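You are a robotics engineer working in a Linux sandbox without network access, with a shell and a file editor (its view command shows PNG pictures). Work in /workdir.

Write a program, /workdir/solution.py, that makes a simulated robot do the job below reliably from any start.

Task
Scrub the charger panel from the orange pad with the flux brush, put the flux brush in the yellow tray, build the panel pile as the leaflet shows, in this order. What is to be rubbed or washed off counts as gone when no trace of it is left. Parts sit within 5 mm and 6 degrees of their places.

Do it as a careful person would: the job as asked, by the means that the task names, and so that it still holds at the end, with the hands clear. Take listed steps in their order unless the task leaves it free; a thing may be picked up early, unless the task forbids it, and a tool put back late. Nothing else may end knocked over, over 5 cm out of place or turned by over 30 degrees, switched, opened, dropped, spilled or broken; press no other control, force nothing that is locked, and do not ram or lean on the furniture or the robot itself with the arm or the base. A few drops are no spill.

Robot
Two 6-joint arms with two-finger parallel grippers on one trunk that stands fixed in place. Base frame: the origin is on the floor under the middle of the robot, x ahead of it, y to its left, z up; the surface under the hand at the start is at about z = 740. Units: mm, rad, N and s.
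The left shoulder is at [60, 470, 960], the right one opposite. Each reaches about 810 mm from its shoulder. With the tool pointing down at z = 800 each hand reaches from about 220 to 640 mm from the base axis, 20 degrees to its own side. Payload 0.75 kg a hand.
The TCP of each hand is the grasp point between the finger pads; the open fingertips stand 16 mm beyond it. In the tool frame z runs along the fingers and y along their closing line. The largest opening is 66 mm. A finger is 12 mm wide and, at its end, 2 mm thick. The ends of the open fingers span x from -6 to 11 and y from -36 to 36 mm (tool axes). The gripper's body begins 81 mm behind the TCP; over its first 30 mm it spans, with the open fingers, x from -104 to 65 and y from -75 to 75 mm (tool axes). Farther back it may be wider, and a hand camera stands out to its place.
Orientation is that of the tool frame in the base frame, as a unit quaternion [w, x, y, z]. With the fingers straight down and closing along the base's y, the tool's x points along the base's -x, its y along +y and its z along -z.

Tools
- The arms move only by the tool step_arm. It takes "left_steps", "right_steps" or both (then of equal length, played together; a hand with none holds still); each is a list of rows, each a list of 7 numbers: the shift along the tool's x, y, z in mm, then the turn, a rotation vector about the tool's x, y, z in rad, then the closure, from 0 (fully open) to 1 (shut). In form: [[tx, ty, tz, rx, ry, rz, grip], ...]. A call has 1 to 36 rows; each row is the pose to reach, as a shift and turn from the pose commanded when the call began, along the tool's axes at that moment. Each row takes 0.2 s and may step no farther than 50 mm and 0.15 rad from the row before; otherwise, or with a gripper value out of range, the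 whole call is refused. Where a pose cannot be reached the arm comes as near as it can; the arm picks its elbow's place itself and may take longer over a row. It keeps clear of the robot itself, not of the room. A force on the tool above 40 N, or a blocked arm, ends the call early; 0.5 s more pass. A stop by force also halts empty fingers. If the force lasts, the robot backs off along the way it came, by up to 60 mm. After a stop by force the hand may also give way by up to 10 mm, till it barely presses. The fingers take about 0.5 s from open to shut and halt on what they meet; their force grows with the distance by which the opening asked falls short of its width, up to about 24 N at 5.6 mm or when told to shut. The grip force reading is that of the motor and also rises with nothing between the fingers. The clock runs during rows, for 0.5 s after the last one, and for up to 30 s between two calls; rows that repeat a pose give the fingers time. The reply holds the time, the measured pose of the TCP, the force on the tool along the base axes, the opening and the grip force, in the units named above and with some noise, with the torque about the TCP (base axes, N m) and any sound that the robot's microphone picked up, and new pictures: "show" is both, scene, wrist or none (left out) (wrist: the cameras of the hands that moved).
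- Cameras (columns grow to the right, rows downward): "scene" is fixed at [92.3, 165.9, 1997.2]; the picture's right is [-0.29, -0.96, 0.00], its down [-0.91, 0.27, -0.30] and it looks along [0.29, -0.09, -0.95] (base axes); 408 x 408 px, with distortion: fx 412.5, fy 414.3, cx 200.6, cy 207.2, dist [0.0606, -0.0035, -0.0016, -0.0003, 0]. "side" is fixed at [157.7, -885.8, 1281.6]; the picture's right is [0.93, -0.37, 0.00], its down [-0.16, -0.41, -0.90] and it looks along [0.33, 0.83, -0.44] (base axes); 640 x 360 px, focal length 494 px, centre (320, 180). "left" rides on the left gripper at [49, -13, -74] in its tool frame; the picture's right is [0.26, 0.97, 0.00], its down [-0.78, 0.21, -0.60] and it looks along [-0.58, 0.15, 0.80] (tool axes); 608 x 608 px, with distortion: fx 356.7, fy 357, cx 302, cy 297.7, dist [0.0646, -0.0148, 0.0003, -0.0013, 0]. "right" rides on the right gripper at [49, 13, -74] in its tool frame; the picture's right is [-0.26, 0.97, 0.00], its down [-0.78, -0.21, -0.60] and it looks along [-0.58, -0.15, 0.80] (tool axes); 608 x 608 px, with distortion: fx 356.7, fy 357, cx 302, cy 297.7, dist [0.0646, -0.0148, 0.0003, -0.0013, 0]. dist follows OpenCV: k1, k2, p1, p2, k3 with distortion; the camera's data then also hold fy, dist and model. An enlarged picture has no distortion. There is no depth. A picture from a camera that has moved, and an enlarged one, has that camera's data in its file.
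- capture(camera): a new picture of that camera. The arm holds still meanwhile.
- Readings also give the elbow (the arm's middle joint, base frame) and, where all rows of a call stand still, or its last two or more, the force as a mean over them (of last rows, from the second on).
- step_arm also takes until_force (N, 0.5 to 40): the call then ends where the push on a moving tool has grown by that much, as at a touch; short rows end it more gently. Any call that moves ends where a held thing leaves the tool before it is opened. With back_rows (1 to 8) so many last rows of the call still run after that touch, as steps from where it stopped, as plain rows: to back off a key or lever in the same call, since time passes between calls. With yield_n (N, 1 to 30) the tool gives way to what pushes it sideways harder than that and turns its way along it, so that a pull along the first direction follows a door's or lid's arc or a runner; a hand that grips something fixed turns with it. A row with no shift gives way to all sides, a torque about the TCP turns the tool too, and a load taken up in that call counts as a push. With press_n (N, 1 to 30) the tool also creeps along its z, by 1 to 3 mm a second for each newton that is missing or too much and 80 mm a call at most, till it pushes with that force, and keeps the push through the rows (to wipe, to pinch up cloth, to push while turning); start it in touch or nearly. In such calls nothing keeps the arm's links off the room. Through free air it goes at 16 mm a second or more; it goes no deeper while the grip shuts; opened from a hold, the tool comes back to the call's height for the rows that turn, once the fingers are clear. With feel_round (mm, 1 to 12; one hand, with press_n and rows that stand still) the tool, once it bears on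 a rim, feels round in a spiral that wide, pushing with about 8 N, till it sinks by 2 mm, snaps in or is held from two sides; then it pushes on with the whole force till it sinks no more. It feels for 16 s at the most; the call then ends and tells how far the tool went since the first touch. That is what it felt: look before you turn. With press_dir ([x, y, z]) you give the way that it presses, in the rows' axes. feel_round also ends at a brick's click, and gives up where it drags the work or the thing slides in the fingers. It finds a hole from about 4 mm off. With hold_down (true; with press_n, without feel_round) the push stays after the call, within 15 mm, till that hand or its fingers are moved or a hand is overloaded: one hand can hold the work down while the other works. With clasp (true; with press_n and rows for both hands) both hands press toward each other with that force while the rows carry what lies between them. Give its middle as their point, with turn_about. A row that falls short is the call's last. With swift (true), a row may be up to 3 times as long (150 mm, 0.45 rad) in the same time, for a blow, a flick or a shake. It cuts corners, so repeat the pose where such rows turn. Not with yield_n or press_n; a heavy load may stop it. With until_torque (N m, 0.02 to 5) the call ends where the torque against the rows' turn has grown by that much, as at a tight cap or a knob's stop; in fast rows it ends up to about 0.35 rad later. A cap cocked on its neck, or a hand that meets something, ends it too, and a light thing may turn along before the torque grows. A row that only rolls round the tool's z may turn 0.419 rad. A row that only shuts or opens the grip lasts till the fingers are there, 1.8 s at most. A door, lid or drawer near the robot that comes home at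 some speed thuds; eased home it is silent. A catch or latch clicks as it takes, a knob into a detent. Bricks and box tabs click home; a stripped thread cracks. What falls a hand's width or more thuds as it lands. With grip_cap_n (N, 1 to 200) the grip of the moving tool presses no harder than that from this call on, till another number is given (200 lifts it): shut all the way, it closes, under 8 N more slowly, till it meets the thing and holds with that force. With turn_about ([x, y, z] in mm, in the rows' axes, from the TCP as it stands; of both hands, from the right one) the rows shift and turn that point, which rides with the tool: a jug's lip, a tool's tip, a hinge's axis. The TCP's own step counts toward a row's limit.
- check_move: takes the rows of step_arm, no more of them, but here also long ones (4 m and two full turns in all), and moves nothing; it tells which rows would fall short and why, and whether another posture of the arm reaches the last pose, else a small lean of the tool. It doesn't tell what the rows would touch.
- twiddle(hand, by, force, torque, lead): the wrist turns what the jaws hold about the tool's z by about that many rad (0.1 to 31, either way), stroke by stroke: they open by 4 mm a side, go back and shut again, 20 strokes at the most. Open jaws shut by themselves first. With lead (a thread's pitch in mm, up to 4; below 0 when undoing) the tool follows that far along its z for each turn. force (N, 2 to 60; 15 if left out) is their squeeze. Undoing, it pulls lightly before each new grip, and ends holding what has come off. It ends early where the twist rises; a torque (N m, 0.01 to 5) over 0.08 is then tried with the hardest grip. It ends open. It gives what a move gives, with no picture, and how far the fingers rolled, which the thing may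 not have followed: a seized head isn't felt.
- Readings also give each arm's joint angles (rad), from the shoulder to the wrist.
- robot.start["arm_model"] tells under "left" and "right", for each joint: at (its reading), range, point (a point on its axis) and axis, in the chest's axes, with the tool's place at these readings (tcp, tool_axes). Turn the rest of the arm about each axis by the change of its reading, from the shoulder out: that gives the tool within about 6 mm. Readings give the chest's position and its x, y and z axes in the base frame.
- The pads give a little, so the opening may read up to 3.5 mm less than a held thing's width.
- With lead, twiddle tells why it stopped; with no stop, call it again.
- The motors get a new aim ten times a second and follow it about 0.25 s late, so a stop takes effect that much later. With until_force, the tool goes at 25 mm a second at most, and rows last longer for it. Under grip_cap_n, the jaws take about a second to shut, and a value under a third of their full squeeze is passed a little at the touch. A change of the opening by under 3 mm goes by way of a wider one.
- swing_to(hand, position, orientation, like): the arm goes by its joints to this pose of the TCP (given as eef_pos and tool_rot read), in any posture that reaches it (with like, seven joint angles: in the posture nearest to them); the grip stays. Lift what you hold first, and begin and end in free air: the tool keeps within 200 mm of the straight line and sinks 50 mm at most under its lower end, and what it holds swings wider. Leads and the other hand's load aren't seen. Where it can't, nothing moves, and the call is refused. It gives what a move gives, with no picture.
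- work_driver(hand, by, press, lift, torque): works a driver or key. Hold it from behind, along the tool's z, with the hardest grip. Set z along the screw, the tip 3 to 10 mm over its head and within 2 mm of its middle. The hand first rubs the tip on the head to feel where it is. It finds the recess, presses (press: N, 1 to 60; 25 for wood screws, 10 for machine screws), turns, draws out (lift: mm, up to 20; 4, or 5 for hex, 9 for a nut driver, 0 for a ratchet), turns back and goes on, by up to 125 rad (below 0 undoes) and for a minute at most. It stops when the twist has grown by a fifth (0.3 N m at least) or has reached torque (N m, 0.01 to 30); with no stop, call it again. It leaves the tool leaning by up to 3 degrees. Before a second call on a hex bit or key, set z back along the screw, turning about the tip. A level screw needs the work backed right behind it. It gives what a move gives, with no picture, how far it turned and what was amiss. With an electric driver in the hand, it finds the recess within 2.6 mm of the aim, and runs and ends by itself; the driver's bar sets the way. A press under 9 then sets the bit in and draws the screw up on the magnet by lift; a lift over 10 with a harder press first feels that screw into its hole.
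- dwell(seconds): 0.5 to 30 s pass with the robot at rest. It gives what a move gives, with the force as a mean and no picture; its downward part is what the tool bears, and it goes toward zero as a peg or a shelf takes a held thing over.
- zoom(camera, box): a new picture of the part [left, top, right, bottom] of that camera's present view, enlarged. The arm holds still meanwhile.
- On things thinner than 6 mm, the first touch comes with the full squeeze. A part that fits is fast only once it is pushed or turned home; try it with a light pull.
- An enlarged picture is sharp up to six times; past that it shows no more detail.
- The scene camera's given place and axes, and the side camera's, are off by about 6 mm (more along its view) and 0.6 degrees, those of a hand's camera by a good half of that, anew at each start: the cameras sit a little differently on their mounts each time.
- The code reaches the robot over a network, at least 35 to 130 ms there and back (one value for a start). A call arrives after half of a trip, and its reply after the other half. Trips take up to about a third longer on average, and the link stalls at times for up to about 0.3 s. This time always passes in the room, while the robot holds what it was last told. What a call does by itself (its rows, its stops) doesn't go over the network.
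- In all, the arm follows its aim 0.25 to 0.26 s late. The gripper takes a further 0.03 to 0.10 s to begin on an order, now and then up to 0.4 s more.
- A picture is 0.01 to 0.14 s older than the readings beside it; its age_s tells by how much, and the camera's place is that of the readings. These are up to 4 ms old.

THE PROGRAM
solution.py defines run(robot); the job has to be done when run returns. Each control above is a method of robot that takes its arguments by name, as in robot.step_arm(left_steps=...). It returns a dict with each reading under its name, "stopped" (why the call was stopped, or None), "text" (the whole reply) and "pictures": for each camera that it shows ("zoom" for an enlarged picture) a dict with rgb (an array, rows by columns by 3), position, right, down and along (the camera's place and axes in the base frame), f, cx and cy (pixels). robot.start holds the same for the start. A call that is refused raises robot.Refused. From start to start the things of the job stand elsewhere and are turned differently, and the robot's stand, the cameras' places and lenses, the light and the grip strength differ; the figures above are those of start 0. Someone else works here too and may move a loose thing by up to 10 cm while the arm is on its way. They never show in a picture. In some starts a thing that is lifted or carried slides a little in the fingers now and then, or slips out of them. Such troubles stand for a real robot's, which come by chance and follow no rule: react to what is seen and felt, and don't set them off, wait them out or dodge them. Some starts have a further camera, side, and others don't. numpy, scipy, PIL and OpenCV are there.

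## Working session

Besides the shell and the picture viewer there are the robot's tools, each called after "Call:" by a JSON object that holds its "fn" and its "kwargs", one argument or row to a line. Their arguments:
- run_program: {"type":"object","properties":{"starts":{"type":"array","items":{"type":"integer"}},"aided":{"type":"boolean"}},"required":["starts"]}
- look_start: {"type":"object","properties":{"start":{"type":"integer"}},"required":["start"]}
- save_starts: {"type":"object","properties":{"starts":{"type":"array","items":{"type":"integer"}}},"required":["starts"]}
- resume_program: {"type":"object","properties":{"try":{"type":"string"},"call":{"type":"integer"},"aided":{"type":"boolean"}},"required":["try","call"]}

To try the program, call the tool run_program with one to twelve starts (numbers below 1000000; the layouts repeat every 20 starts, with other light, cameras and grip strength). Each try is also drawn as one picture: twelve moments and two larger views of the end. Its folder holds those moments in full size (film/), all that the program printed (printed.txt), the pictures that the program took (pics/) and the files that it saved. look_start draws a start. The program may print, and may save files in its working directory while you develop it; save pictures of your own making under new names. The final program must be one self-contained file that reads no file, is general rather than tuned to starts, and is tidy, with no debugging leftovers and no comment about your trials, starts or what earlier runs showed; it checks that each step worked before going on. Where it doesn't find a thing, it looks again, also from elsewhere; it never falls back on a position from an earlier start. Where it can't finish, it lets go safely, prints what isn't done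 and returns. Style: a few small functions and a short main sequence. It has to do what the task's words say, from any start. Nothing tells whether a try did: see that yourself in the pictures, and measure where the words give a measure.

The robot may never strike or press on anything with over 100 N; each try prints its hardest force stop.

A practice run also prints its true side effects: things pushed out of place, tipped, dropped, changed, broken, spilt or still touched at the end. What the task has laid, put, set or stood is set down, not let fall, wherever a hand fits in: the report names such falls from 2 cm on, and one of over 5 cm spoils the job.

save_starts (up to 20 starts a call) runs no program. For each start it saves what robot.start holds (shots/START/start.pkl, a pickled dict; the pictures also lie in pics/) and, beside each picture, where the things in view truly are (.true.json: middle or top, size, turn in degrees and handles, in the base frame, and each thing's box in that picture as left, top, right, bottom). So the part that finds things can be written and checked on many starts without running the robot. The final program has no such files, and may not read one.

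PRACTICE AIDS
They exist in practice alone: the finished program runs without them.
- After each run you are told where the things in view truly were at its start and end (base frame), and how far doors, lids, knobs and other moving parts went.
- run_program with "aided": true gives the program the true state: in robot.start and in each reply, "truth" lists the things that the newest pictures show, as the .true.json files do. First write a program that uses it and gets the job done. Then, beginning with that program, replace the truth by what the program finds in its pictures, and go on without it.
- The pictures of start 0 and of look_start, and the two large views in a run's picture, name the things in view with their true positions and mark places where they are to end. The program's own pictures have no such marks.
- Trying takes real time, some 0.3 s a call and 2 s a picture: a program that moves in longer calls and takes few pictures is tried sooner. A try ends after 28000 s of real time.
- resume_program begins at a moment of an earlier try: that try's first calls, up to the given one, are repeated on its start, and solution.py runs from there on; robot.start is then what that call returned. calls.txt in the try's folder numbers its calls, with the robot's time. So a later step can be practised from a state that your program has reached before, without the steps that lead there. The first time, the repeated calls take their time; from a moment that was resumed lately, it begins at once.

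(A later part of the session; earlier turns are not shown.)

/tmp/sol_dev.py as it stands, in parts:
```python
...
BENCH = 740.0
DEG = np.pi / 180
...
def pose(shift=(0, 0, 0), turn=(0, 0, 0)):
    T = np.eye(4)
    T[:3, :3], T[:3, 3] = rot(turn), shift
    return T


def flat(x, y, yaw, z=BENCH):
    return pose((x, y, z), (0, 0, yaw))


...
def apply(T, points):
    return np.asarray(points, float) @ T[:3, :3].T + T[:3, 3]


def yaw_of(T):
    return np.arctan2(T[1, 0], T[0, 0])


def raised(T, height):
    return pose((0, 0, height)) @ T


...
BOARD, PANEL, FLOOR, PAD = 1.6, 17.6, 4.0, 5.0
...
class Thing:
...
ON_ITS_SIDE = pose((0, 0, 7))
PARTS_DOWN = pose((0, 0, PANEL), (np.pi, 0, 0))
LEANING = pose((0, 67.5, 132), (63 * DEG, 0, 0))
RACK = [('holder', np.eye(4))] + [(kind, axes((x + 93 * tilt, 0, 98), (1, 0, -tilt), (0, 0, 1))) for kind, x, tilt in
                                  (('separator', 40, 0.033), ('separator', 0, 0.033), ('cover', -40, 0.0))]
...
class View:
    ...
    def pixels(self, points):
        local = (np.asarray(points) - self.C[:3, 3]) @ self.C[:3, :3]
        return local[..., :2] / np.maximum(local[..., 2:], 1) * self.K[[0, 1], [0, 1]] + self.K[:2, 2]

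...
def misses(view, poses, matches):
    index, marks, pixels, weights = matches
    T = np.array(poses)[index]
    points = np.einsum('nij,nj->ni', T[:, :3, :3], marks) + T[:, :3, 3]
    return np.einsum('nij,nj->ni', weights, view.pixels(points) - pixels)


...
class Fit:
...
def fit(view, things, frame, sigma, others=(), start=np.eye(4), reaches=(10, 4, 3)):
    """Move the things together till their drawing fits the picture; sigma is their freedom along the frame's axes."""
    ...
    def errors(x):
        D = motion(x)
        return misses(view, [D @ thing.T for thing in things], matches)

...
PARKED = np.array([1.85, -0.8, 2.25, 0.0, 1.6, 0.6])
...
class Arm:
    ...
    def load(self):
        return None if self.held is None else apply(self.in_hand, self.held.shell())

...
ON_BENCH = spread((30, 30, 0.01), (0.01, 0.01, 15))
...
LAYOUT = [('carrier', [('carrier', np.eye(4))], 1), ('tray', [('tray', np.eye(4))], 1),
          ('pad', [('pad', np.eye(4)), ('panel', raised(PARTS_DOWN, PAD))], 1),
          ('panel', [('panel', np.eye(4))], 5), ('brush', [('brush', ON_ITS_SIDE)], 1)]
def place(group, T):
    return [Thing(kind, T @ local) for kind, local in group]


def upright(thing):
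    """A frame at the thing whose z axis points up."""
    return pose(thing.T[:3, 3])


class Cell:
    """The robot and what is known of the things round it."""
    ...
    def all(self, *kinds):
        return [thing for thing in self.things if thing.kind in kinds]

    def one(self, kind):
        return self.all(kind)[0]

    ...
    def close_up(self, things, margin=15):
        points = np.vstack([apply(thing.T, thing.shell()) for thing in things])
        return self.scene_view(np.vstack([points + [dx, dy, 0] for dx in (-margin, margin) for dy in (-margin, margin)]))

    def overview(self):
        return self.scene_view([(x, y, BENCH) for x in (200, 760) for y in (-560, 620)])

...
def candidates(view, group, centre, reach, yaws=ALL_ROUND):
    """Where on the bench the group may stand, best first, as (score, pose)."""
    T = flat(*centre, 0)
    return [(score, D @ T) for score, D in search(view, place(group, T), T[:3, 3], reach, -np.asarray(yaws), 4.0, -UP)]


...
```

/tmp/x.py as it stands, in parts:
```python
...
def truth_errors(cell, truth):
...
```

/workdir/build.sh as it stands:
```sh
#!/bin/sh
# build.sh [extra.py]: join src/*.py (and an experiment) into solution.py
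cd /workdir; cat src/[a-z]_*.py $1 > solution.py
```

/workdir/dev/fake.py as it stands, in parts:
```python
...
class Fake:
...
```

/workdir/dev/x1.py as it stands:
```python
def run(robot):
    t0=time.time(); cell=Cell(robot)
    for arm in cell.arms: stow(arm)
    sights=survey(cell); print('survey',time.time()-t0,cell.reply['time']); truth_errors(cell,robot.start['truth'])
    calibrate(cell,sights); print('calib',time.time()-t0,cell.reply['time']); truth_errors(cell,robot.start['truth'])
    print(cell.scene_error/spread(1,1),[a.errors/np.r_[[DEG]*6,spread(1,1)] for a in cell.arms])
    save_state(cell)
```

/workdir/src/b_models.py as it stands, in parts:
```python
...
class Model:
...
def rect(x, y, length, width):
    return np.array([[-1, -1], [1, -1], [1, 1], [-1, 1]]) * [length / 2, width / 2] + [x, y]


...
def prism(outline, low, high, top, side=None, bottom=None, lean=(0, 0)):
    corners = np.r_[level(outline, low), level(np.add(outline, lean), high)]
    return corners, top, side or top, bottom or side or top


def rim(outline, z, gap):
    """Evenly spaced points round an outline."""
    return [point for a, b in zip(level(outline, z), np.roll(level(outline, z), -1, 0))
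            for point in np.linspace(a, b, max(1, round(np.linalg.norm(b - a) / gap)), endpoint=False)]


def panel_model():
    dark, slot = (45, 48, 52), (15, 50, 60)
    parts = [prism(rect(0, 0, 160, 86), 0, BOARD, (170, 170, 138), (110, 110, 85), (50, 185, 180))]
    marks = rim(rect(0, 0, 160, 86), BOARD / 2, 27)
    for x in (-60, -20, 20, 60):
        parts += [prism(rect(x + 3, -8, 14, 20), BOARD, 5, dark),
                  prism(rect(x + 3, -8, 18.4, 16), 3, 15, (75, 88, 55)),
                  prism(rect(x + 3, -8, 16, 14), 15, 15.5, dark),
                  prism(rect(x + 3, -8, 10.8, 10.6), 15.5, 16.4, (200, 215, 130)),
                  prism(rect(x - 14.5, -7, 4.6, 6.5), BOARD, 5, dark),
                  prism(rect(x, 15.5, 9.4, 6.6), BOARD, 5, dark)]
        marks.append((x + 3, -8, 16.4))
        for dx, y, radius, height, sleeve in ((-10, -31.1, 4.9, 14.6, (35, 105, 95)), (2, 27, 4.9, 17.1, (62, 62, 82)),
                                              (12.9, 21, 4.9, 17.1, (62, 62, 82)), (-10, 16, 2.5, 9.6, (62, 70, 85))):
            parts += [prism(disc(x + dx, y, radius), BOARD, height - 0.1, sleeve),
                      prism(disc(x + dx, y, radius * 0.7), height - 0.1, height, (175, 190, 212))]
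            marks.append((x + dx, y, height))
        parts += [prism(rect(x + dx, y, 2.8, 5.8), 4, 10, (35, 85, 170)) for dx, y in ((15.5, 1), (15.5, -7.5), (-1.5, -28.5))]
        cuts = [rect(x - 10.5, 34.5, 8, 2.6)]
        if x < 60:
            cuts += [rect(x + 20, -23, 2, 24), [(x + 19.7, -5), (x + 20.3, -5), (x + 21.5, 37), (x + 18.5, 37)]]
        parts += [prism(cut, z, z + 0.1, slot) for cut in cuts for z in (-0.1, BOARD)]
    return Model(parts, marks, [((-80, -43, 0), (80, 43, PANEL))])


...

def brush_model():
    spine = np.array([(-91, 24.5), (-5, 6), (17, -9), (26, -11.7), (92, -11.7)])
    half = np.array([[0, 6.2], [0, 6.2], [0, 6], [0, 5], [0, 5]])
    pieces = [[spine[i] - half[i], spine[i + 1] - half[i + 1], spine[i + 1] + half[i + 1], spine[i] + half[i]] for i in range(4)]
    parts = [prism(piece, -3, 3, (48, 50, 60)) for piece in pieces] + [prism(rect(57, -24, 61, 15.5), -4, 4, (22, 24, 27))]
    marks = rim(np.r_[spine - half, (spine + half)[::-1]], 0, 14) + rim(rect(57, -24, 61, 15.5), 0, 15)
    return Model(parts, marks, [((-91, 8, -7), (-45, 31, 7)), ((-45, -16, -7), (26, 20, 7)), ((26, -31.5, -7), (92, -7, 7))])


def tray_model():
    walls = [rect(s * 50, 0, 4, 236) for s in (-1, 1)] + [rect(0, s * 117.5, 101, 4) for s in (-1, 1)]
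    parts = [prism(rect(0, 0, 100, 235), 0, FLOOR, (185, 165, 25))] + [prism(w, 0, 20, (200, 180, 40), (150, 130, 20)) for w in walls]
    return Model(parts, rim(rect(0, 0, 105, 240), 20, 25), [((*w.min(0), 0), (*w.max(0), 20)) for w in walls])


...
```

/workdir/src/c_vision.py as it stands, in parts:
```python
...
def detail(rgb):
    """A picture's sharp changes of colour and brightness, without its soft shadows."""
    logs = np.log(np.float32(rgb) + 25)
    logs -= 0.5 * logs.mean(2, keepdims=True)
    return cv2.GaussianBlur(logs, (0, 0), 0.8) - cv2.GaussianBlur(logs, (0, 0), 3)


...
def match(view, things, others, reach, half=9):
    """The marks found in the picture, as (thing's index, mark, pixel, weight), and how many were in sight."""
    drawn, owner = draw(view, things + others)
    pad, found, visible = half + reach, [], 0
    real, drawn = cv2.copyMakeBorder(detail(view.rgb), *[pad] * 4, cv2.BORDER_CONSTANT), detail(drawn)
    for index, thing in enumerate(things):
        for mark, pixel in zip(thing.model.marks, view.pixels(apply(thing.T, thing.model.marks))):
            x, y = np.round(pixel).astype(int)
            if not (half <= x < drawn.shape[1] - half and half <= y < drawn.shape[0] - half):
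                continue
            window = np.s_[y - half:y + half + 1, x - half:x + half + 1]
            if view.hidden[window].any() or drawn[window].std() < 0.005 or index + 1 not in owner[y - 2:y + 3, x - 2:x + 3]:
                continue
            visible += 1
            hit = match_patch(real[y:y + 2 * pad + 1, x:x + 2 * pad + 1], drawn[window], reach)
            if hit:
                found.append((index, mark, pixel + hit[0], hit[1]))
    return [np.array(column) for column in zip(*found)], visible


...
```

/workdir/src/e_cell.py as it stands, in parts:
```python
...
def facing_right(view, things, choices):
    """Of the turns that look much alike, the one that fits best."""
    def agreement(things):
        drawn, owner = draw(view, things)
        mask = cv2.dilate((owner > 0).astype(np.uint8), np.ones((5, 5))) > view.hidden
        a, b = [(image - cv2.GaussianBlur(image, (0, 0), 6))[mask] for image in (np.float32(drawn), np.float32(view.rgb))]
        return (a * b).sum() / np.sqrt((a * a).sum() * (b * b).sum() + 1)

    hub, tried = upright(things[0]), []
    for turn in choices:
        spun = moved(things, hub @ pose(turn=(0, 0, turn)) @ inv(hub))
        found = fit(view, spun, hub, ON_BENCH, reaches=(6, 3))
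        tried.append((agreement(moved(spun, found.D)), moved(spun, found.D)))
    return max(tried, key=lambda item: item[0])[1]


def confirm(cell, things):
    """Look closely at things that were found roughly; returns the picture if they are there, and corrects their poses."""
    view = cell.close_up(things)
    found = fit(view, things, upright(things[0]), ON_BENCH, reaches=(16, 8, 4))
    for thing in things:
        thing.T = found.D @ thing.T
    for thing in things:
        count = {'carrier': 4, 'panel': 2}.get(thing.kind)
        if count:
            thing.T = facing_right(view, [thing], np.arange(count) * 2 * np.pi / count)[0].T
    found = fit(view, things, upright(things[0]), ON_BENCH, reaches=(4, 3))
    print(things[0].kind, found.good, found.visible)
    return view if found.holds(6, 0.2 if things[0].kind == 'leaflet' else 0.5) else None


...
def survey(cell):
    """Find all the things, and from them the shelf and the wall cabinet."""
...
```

View /workdir/pics/a.png

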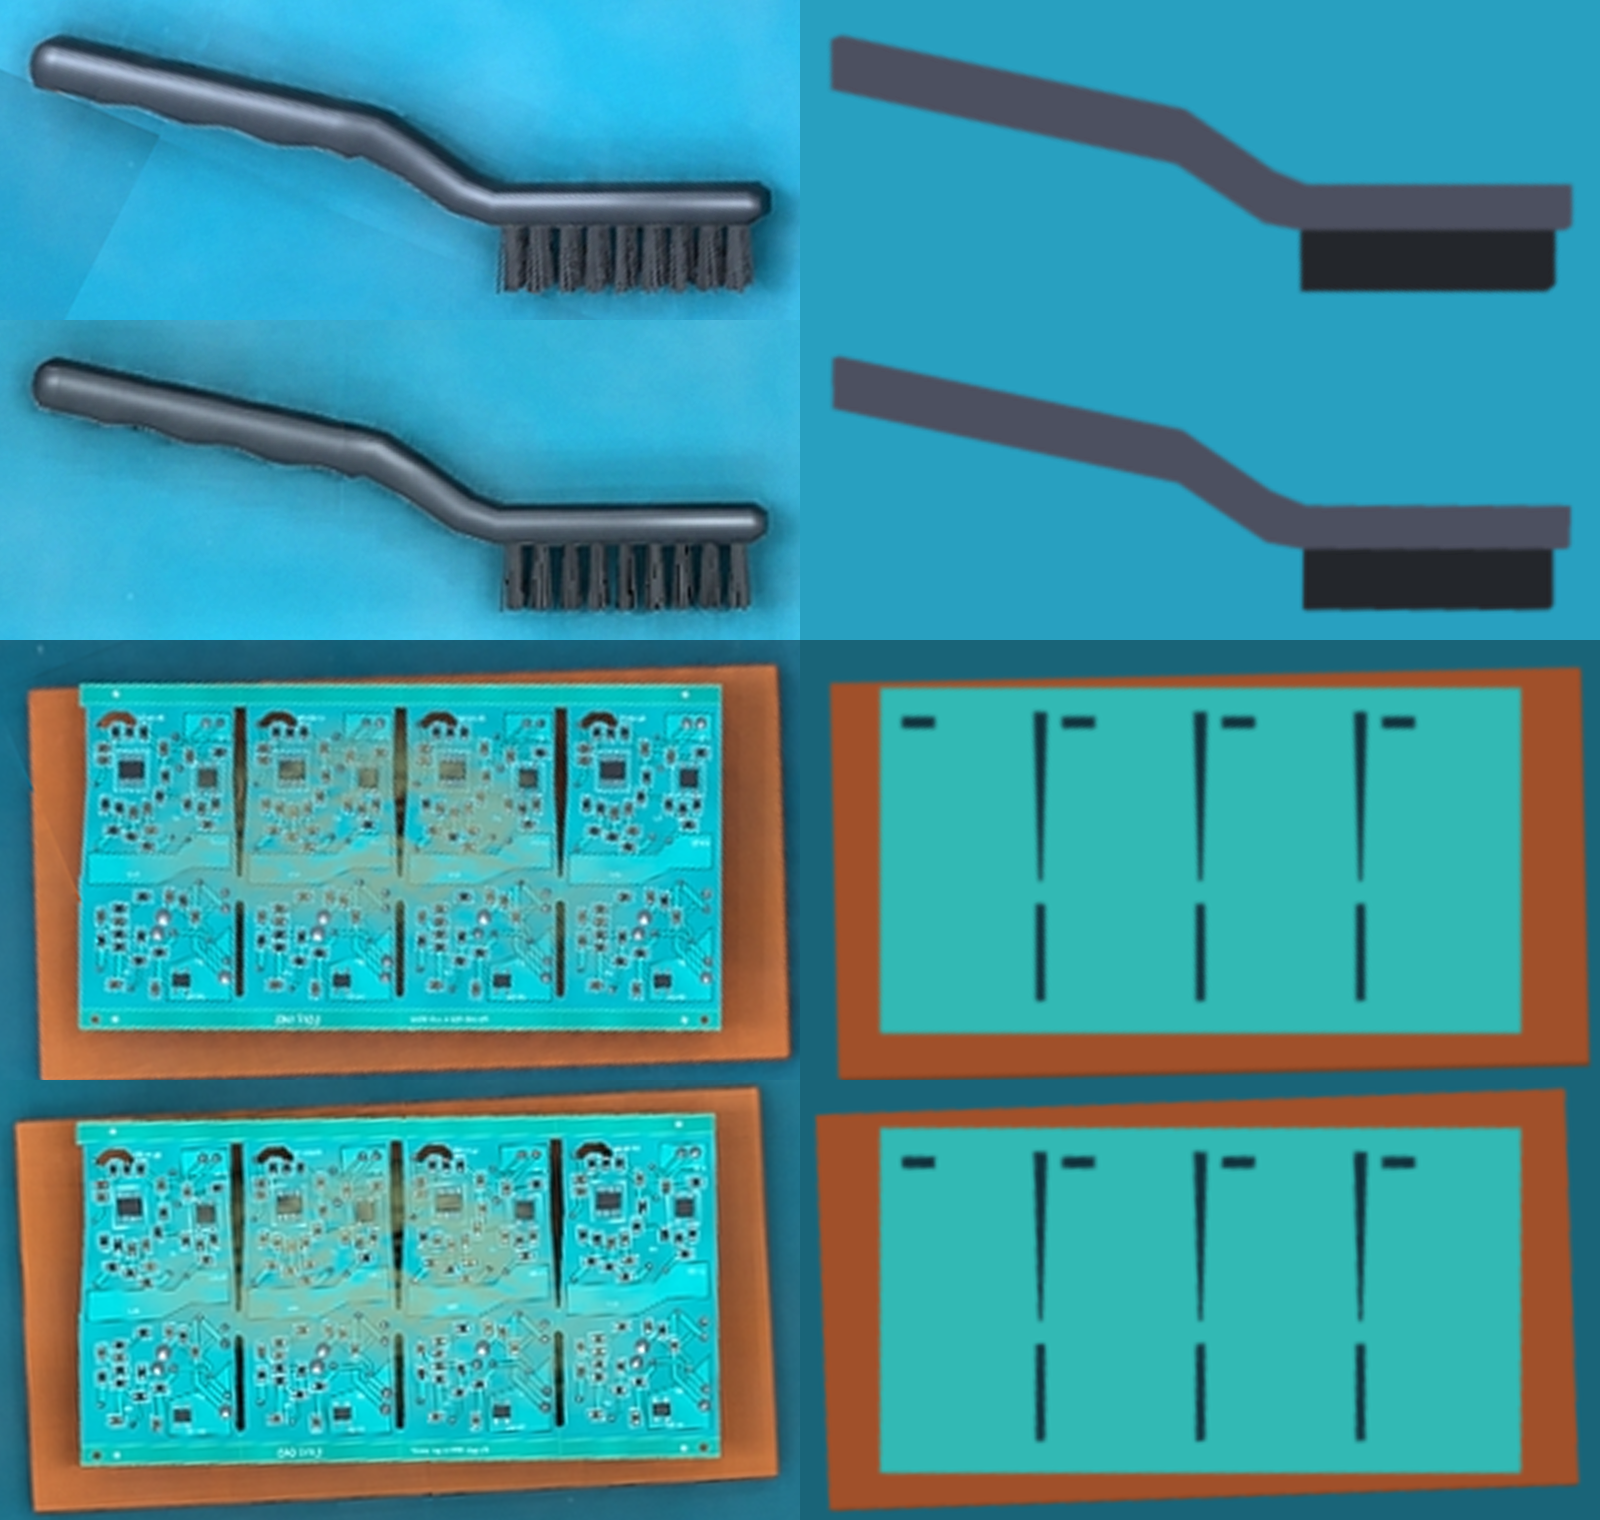

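```bash
cd /workdir; python3 - <<'EOF'
p='src/b_models.py'; s=open(p).read()
old=s[s.index("def brush_model"):s.index("def tray_model")]
new='''def brush_model():
    spine = np.array([(-91, 24.5), (-5, 6), (17, -9), (26, -11.7), (92, -11.7)])
    half = np.array([[0, 6.2], [0, 6.6], [0, 6], [0, 5], [0, 5]])
    parts = [prism(rect(57, -24, 61, 15.5), -4, 4, (40, 42, 46))]
    for share, top, colour in ((1, 2, (26, 32, 38)), (0.6, 6, (58, 64, 72))):
        low, high = spine - half * share, spine + half * share
        parts += [prism([low[i], low[i + 1], high[i + 1], high[i]], top - 4, top, colour) for i in range(4)]
    marks = rim(np.r_[spine - half, (spine + half)[::-1]], 0, 14) + rim(rect(57, -24, 61, 15.5), 0, 15)
    return Model(parts, marks, [((-91, 8, -7), (-45, 31, 7)), ((-45, -16, -7), (26, 20, 7)), ((26, -31.5, -7), (92, -7, 7))])


'''
s=s.replace(old,new)
s=s.replace('''        cuts = [rect(x - 10.5, 34.5, 8, 2.6)]
''','''        for chip in ((x - 7.3, 22.5, 6.2, 4.4), (x + 11.7, 20.5, 4.6, 4.6), (x + 5.2, -30, 4.4, 3.4)):
            parts.append(prism(rect(*chip), -0.4, -0.2, (50, 62, 70)))
            marks.append((*chip[:2], -0.4))
        cuts = [rect(x - 10.8, 35, 8, 2.8)]
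''')
s=s.replace("(110, 110, 85), (50, 185, 180))]","(110, 110, 85), (45, 185, 200))]")
open(p,'w').write(s)
EOF
cat > /tmp/t.py <<'EOF'
import sys; sys.path.insert(0,'/workdir/dev')
from fake import *
cases=[]
for n in range(4):
  r=Fake(n); cell=Cell(r); ov=cell.overview()
  for name,group,_ in LAYOUT:
    th=place(group,candidates(ov,group,(480,0),560)[0][1]); v=cell.close_up(th); cases.append((name,th,v))
for off,ch,s1,s2 in [(25,.5,.8,3),(60,.5,.8,3),(60,.7,.8,3),(60,.5,1.1,4),(100,.6,1.1,4),(40,.8,1.1,4)]:
  def detail(rgb):
    logs = np.log(np.float32(rgb) + off); logs -= ch * logs.mean(2, keepdims=True)
    return (cv2.GaussianBlur(logs, (0, 0), s1) - cv2.GaussianBlur(logs, (0, 0), s2))*(off+80)/100
  S.detail=detail; res={}
  for name,th,v in cases:
    f=fit(v,th,upright(th[0]),ON_BENCH,reaches=(16,8,4)); e=misses(v,[f.D@t.T for t in th],f.matches)
    res.setdefault(name,[]).append((f.good/f.visible,np.sqrt((e**2).sum(1).mean())))
  print(off,ch,s1,s2,{k:np.mean(v,0) for k,v in res.items()})
EOF
python3 /tmp/t.py
```

```text
25 0.5 0.8 3 {'carrier': array([0.95, 0.91]), 'tray': array([0.92, 0.99]), 'pad': array([0.8 , 1.21]), 'panel': array([0.99, 0.48]), 'brush': array([0.76, 0.87])}
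60 0.5 0.8 3 {'carrier': array([0.95, 0.95]), 'tray': array([0.86, 0.93]), 'pad': array([0.82, 1.16]), 'panel': array([0.99, 0.51]), 'brush': array([0.81, 0.88])}
60 0.7 0.8 3 {'carrier': array([0.98, 0.86]), 'tray': array([0.94, 1.14]), 'pad': array([0.8 , 1.17]), 'panel': array([1.  , 0.51]), 'brush': array([0.84, 0.89])}
60 0.5 1.1 4 {'carrier': array([0.97, 1.01]), 'tray': array([0.97, 1.15]), 'pad': array([0.88, 1.19]), 'panel': array([1.  , 0.52]), 'brush': array([0.96, 1.07])}
100 0.6 1.1 4 {'carrier': array([0.98, 1.  ]), 'tray': array([0.95, 1.24]), 'pad': array([0.88, 1.18]), 'panel': array([1.  , 0.52]), 'brush': array([0.95, 1.06])}
40 0.8 1.1 4 {'carrier': array([0.98, 0.82]), 'tray': array([0.97, 1.37]), 'pad': array([0.83, 1.22]), 'panel': array([0.99, 0.51]), 'brush': array([0.98, 1.08])}
```

```bash
cd /workdir; python3 - <<'EOF'
p='src/c_vision.py'; s=open(p).read()
s=s.replace("np.float32(rgb) + 25)","np.float32(rgb) + 50)").replace("logs -= 0.5 * logs","logs -= 0.7 * logs").replace("(0, 0), 0.8) - cv2.GaussianBlur(logs, (0, 0), 3)","(0, 0), 1.0) - cv2.GaussianBlur(logs, (0, 0), 3.8)").replace("drawn[window].std() < 0.005","drawn[window].std() < 0.003")
open(p,'w').write(s)
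p='src/e_cell.py'; s=open(p).read()
s=s.replace('''        a, b = [(image - cv2.GaussianBlur(image, (0, 0), 6))[mask] for image in (np.float32(drawn), np.float32(view.rgb))]
        return (a * b).sum() / np.sqrt((a * a).sum() * (b * b).sum() + 1)''','''        a, b = detail(drawn)[mask], detail(view.rgb)[mask]
        return (a * b).sum() / np.sqrt((a * a).sum() * (b * b).sum() + 1e-9)''')
s=s.replace("    return max(tried, key=lambda item: item[0])[1]","    print([round(float(t[0]),2) for t in tried],end=' ')\n    return max(tried, key=lambda item: item[0])[1]")
open(p,'w').write(s)
EOF
cat > /tmp/t.py <<'EOF'
import sys; sys.path.insert(0,'/workdir/dev')
from fake import *
for n in range(4):
  r=Fake(n); cell=Cell(r); t=time.time()
  try: survey(cell)
  except Trouble as e: print(e)
  print(n,time.time()-t,r.n); truth_errors(cell,r.start['truth'])
EOF
python3 /tmp/t.py | tr '\n' '|' | sed 's/|\([0-9]\) /\n\1 /g'; cat dev/debug.py dev/x1.py > /tmp/x.py; ./build.sh /tmp/x.py
```

```text
[0.67, 0.03, 0.6, 0.03] carrier 45 46|tray 27 28|[0.47, 0.29] pad 65 74|[0.85, 0.37] panel 50 50|[0.85, 0.35] panel 50 50|[0.84, 0.29] panel 50 50|[0.85, 0.34] panel 50 50|[0.85, 0.34] panel 50 50|brush 40 40|holder 106 112|leaflet 25 34
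0 13.471393346786499 12|carr [-8.2 -2.7] 0.4; tray [-7.  -3.7] -179.8; pad [-7.7 -2.5] -178.8; pane [-8.3 -2.4] -0.1; pane [-7.7 -2.4] 0.4; pane [-8.  -2.4] -0.0; pane [-7.6 -2.3] 0.6; pane [-7.2 -3.3] 0.5; pane [-6.9 -3.8] 0.4; brus [-8.7 -4.6] 0.1; sepa [-8.3 -1.9] -0.1; sepa [-7.8 -1.9] -0.1; cove [-8.2 -1.8] -0.1|[0.7, 0.16, 0.62, 0.15] carrier 46 46|tray 27 28|[0.43, 0.26] pad 65 74|[0.83, 0.37] panel 50 50|[0.83, 0.34] panel 50 50|[0.83, 0.33] panel 50 50|[0.83, 0.4] panel 50 50|[0.83, 0.35] panel 50 50|brush 40 40|holder 87 96|leaflet 21 34
1 13.116674423217773 12|carr [ 4.8 -8.1] -0.4; tray [ 5.7 -7.6] 179.7; pad [ 5.9 -7.5] -178.8; pane [ 5.3 -7.4] -0.2; pane [ 5.7 -9.6] 0.0; pane [ 5.7 -7.5] -0.1; pane [ 5.4 -9.6] -0.3; pane [ 6.4 -9.9] -0.4; pane [ 5.  -7.7] 0.5; brus [ 5.2 -7.5] 0.0; sepa [  5.8 -11.1] 0.3; sepa [  5.5 -10.6] 0.3; cove [  4.7 -11.2] 0.3|[0.68, 0.3, 0.61, 0.29] carrier 46 46|tray 28 28|[0.44, 0.26] pad 63 74|[0.84, 0.38] panel 50 50|[0.81, 0.32] panel 49 50|[0.83, 0.34] panel 50 50|[0.83, 0.36] panel 49 50|[0.82, 0.33] panel 50 50|brush 40 40|holder 69 90|leaflet 22 34
2 13.167436361312866 12|carr [-19.5   2.6] 0.7; pad [-18.3   0.5] -178.0; pane [-18.6   0.6] 0.7; pane [-20.2   0.5] 0.8; pane [-21.4   2.2] 0.2; pane [-16.3   1.8] 1.0; pane [-21.3   1.1] 0.4; pane [-16.7   3.7] 0.3; brus [-16.7  -0.1] -0.0; hold [-23.2   1. ] 0.5; sepa [-22.    1.1] 0.5; sepa [-22.9   0.9] 0.5; cove [-23.    0.8] 0.5; leaf [-46.8   2.4] 0.7|[0.61, 0.32, 0.58, 0.3] carrier 44 46|tray 27 27|[0.46, 0.34] pad 67 74|[0.85, 0.37] panel 50 50|[0.85, 0.39] panel 50 50|[0.83, 0.39] panel 50 50|[0.83, 0.39] panel 50 50|[0.83, 0.42] panel 50 50|brush 36 40|holder 71 77|leaflet 25 34
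3 12.81509256362915 12|carr [15.8  3.8] -0.3; pad [16.   3.5] -179.1; pane [15.4  3.3] 0.3; pane [15.3  3.3] -0.0; pane [15.8  3.2] -0.2; pane [16.1  4.4] 0.5; pane [16.4  1.9] 0.4; pane [15.6  4.3] -0.3; brus [16.6  3.6] 0.3; hold [13.8  0.9] -0.0; sepa [14.8  0.8] -0.0; sepa [13.8  0.8] -0.0; cove [13.8  0.9] -0.0|
```

```bash
cd /workdir; python3 - <<'EOF'
p='src/e_cell.py'; s=open(p).read()
s=s.replace("    print([round(float(t[0]),2) for t in tried],end=' ')\n","").replace("print(things[0].kind, found.good, found.visible)\n    ","")
s=s.replace('''    for thing in things:
        count = {'carrier': 4, 'panel': 2}.get(thing.kind)
        if count:
            thing.T = facing_right(view, [thing], np.arange(count) * 2 * np.pi / count)[0].T
''','''    for thing in things:
        if thing.kind == 'panel':
            thing.T = facing_right(view, [thing], (0, np.pi))[0].T
        if thing.kind == 'carrier':
            thing.T = label_side(view, facing_right(view, [thing], (0, np.pi / 2))[0].T)
''')
s=s.replace('''def confirm(cell, things):''','''def label_side(view, T):
    """The carrier's pose, turned so that its label lies at -y."""
    grey = view.rgb.min(2)
    def brightness(T):
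        strip = apply(T, [(x, y, FLOOR) for x in range(-28, 29) for y in (-97, -96, -95)])
        return cv2.remap(grey, np.float32(view.pixels(strip))[None], None, cv2.INTER_LINEAR).mean()

    return max((T, T @ pose(turn=(0, 0, np.pi))), key=brightness)


def confirm(cell, things):''')
open(p,'w').write(s)
EOF
cat dev/debug.py dev/x1.py > /tmp/x.py; ./build.sh /tmp/x.py
```

```text
(no output)
```

Call:
{"fn": "run_program", "kwargs": {
  "starts": [0],
  "aided": true
}}

```text
start 0: the program ran to its end; ended at 113 s after 43 calls; force stops 0; side effects: none; picture: runs/009_start0/film.png
truly, at the start (base frame, mm): flux brush middle [371.0, -242.0, 747.0], turned 96.0 degrees; charger panel middle [389.0, 37.0, 754.0], turned 95.0 degrees; yellow tray top [585.0, -382.0, 744.0], turned -83.0 degrees; panel carrier middle [575.0, 34.0, 778.0], turned -89.0 degrees; charger panel middle [477.0, -185.0, 749.0], turned 85.0 degrees; charger panel middle [608.0, -192.0, 749.0], turned -86.0 degrees; separator sheet middle [588.0, 379.0, 838.0], turned -2.0 degrees; charger panel middle [375.0, 246.0, 749.0], turned 67.0 degrees; charger panel middle [509.0, 246.0, 749.0], turned -88.0 degrees; separator sheet middle [589.0, 419.0, 838.0], turned -2.0 degrees; charger panel middle [647.0, 261.0, 749.0], turned -106.0 degrees; cardboard cover middle [591.0, 462.0, 838.0], turned -2.0 degrees; orange pad middle [389.0, 37.0, 742.0], turned -87.0 degrees; yellow tray middle [585.0, -382.0, 750.0], turned -83.0 degrees
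truly, at the end (base frame, mm): flux brush middle [371.0, -242.0, 747.0], turned 96.0 degrees; charger panel middle [389.0, 37.0, 754.0], turned 95.0 degrees; yellow tray top [585.0, -382.0, 744.0], turned -83.0 degrees; panel carrier middle [575.0, 34.0, 778.0], turned -89.0 degrees; charger panel middle [477.0, -185.0, 749.0], turned 85.0 degrees; charger panel middle [608.0, -192.0, 749.0], turned -86.0 degrees; separator sheet middle [588.0, 379.0, 838.0], turned -2.0 degrees; charger panel middle [375.0, 246.0, 749.0], turned 67.0 degrees; charger panel middle [509.0, 246.0, 749.0], turned -88.0 degrees; separator sheet middle [589.0, 419.0, 838.0], turned -2.0 degrees; charger panel middle [647.0, 261.0, 749.0], turned -106.0 degrees; cardboard cover middle [591.0, 462.0, 838.0], turned -2.0 degrees
truly, parts that move: bottom third small parts cabinet drawer slides from 0 (shut) to 125 (open) mm: 0 at the start, 0 to 0 on the way, 0 at the end
survey 43.15286159515381 10.1
carr [-7.9 -2.7] 0.4; tray [-6.9 -3.7] -179.9; pad [-7.7 -2.5] -178.8; pane [-8.2 -2.4] -0.1; pane [-7.8 -2.4] 0.4; pane [-8.  -2.4] -0.0; pane [-7.7 -2.3] 0.6; pane [-7.2 -3.3] 0.5; pane [-6.9 -3.7] 0.4; brus [-8.7 -4.6] 0.1; sepa [-8.2 -1.8] -0.1; sepa [-7.7 -1.8] -0.1; cove [-8.  -1.8] -0.1
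calib 160.69733023643494 113.1
carr [2.6 3.5] 0.4; tray [6.1 3.7] -179.9; pad [3.1 2.9] -178.8; pane [2.4 3. ] -0.1; pane [1.6 2.6] 0.6; pane [1.6 1.8] 0.2; pane [1.5 3.4] 0.8; pane [4.6 3.6] 0.7; pane [5.  2.9] 0.7; brus [3.7 1.9] 0.1; sepa [-0.5  3.2] -0.1; sepa [-0.3  3. ] -0.1; cove [-0.9  2.9] -0.1
[-5.68  2.12  7.99  0.45 -0.12 -0.27] [array([-0.82, -0.04, -0.17,  1.12,  0.66, -3.65, -4.66,  1.65,  2.48,  0.06, -0.25, -0.08]), array([-0.28,  0.  , -0.15,  1.53, -1.45, -1.13,  0.05, -1.2 , -0.69,  0.02,  0.37,  0.19])]
```

```bash
cd /workdir; cat dump.py | head -30; cat > dev/world.py <<'EOF'
import sys, json, glob
sys.path.insert(0,'/workdir/dev')
from fake import *
class Still:
    class Refused(Exception): pass
    def __init__(s,n):
        s.start=pickle.load(open(f'/workdir/shots/{n}/start.pkl','rb'))
def set_q(cell,arm,q):
    cell.reply[f'{arm.hand}_joint angles']=np.insert(q-arm.errors[:6],2,0); arm.sent=q
def world(n):
    r=Still(n); cell=Cell(r); cell.reply=dict(r.start)
    for a in cell.arms: set_q(cell,a,PARKED)
    seen=[]
    for f in glob.glob(f'/workdir/shots/{n}/pics/*.true.json'):
        for t in json.load(open(f))['things']:
            if 'centre' in t and not any(u['name']==t['name'] and u['centre']==t['centre'] for u in seen): seen.append(t)
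    def T(t,z=BENCH): return flat(*t['centre'][:2],t['yaw']*DEG,z)
    for t in seen:
        nm=t['name']
        if nm=='charger panel': cell.things.append(Thing('panel',T(t) if t['tilt']<90 else T(t)@raised(PARTS_DOWN,PAD)))
        if nm=='panel carrier': cell.things.append(Thing('carrier',T(t)))
        if nm=='flux brush': cell.things.append(Thing('brush',T(t)@ON_ITS_SIDE))
        if nm=='yellow tray': cell.things.append(Thing('tray',T(t)))
        if nm=='orange pad': cell.things.append(Thing('pad',T(t)))
        if nm=='leaflet': cell.things.append(Thing('leaflet',T(t)@LEANING))
        if nm=='cardboard cover': cell.things+=place(RACK,flat(*t['centre'][:2],(t['yaw']-90)*DEG)@pose((40,0,0)))
    if not cell.all('pad'):
        p=[t for t in cell.all('panel') if t.T[2,2]<0][0]; cell.things.append(Thing('pad',flat(*p.T[:2,3],yaw_of(p.T))))
    middle=np.mean([t.T[:2,3] for t in cell.all('panel','carrier')],axis=0)
    if not cell.all('tray'): cell.things.append(Thing('tray',flat(middle[0]+60,middle[1]-470,-90*DEG)))
    if not cell.all('leaflet'): cell.things.append(Thing('leaflet',flat(middle[0]+275,middle[1]-60,-90*DEG)@LEANING))
    left = cell.one('holder').T[1, 3] + 150
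    cell.fixed += [((middle[0], left, 0), (2000, 2000, 2000)), ((middle[0] + 290, -2000, 1050), (2000, 2000, 2000))]
    return cell
if __name__=='__main__':
    for n in range(20):
        c=world(n)
        print(n,' '.join(f"{t.kind[:2]}{'v' if t.kind=='panel' and t.T[2,2]<0 else ''}({t.T[0,3]:.0f},{t.T[1,3]:.0f},{yaw_of(t.T)/DEG:.0f})" for k in ('carrier','panel','brush','holder') for t in c.all(k)))
EOF
python3 dev/world.py
```

```text
import json,glob,pickle
for s in range(20):
    things={}
    for f in sorted(glob.glob(f'shots/{s}/pics/*.true.json')):
        for t in json.load(open(f))['things']:
            if 'centre' in t: things[(t['name'],tuple(t['centre']))]=t
    d=pickle.load(open(f'shots/{s}/start.pkl','rb'))
    print('==',s,list(d['pictures']),d['left_eef_pos'],d['right_eef_pos'],'scene',d['pictures']['scene']['position'],d['pictures']['scene']['rgb'].shape, d['pictures']['scene']['f'])
    for k,t in sorted(things.items()):
        print('  ',t['name'][:9],[int(x) for x in t['centre']],[int(x) for x in t['size']],int(t['yaw']),t['tilt'],end=';')
    print()
0 ca(575,34,-89) pav(389,37,95) pa(477,-185,85) pa(608,-192,-86) pa(375,246,67) pa(509,246,-88) pa(647,261,-106) br(371,-242,96) ho(590,422,-92)
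1 ca(598,46,-88) pav(370,33,90) pa(486,-175,-93) pa(625,-176,76) pa(373,266,-84) pa(503,265,-89) pa(641,265,-87) br(367,-262,90) ho(581,431,-100)
2 ca(480,93,-96) pav(286,70,94) pa(390,-156,-88) pa(563,-167,-85) pa(275,306,-102) pa(419,322,-104) pa(565,318,-82) br(251,-192,90) ho(543,490,-85)
3 ca(584,-54,-90) pav(385,-81,88) pa(520,-286,-93) pa(660,-270,-74) pa(374,152,-106) pa(514,173,-91) pa(686,169,-100) br(369,-303,103) ho(470,326,-90)
4 ca(418,0,-87) pav(233,0,92) pa(347,-233,-90) pa(470,-229,-85) pa(249,193,-92) pa(353,215,-89) pa(599,207,-168) br(226,-330,79) ho(318,378,-83)
5 ca(500,104,-93) pav(290,104,79) pa(374,-134,-100) pa(525,-119,-101) pa(279,440,-85) pa(415,331,-92) pa(541,324,-93) br(257,-167,90) ho(500,493,-86)
6 ca(589,41,104) pav(389,27,87) pa(460,-189,-82) pa(645,-213,-79) pa(375,223,-92) pa(509,273,-94) pa(637,277,-94) br(357,-217,90) ho(472,431,-89)
7 ca(560,-7,-88) pav(388,-10,92) pa(478,-248,-93) pa(624,-229,-97) pa(367,263,-91) pa(502,206,-93) pa(626,207,-96) br(362,-289,92) ho(581,378,-83)
8 ca(557,100,-85) pav(332,99,99) pa(419,-137,-82) pa(607,-127,-55) pa(336,419,100) pa(453,315,-89) pa(573,315,-92) br(310,-171,89) ho(535,482,-101)
9 ca(517,-7,-82) pav(300,2,78) pa(356,-273,-88) pa(482,-275,-96) pa(268,287,-90) pa(404,223,-82) pa(543,222,-92) br(247,-269,90) ho(429,388,-84)
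10 ca(540,40,-101) pav(350,14,95) pa(428,-200,-87) pa(573,-193,71) pa(327,242,-97) pa(446,280,-86) pa(597,302,82) br(302,-222,89) ho(414,438,-95)
11 ca(592,-63,-83) pav(396,-87,86) pa(511,-290,-104) pa(638,-312,94) pa(382,155,-83) pa(503,163,-93) pa(622,163,-100) br(366,-367,94) ho(597,335,-86)
12 ca(548,140,-83) pav(346,132,83) pa(418,-103,-94) pa(594,-130,41) pa(340,416,-96) pa(453,365,-89) pa(599,372,-85) br(322,-85,90) ho(551,528,-93)
13 ca(481,-3,-90) pav(276,-27,90) pa(383,-257,89) pa(546,-241,-105) pa(287,276,-89) pa(410,222,-92) pa(562,217,-82) br(275,-313,97) ho(525,385,-83)
14 ca(555,28,0) pav(323,3,93) pa(444,-196,-87) pa(600,-195,-17) pa(323,253,-100) pa(446,241,-89) pa(591,239,-179) br(303,-201,92) ho(580,424,-87)
15 ca(487,99,-89) pav(305,105,90) pa(398,-137,-80) pa(563,-123,85) pa(263,344,-90) pa(401,316,-94) pa(627,332,90) br(272,-178,81) ho(533,482,-89)
16 ca(540,40,-167) pav(321,56,92) pa(453,-207,-99) pa(576,-189,-85) pa(317,378,-99) pa(453,265,-89) pa(577,261,-87) br(342,-208,89) ho(521,421,-95)
17 ca(493,96,-98) pav(297,93,102) pa(396,-145,-102) pa(533,-159,-81) pa(275,295,-95) pa(406,327,-83) pa(522,325,-86) br(259,-151,92) ho(405,485,-89)
18 ca(564,55,-92) pav(364,26,76) pa(429,-199,-96) pa(600,-178,-107) pa(315,237,-89) pa(438,282,-96) pa(615,278,-107) br(303,-192,93) ho(541,445,-91)
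19 ca(467,-56,-84) pav(288,-60,92) pa(386,-282,-109) pa(533,-283,-84) pa(274,123,-81) pa(399,174,-89) pa(563,171,-79) br(251,-319,87) ho(537,337,-83)
```

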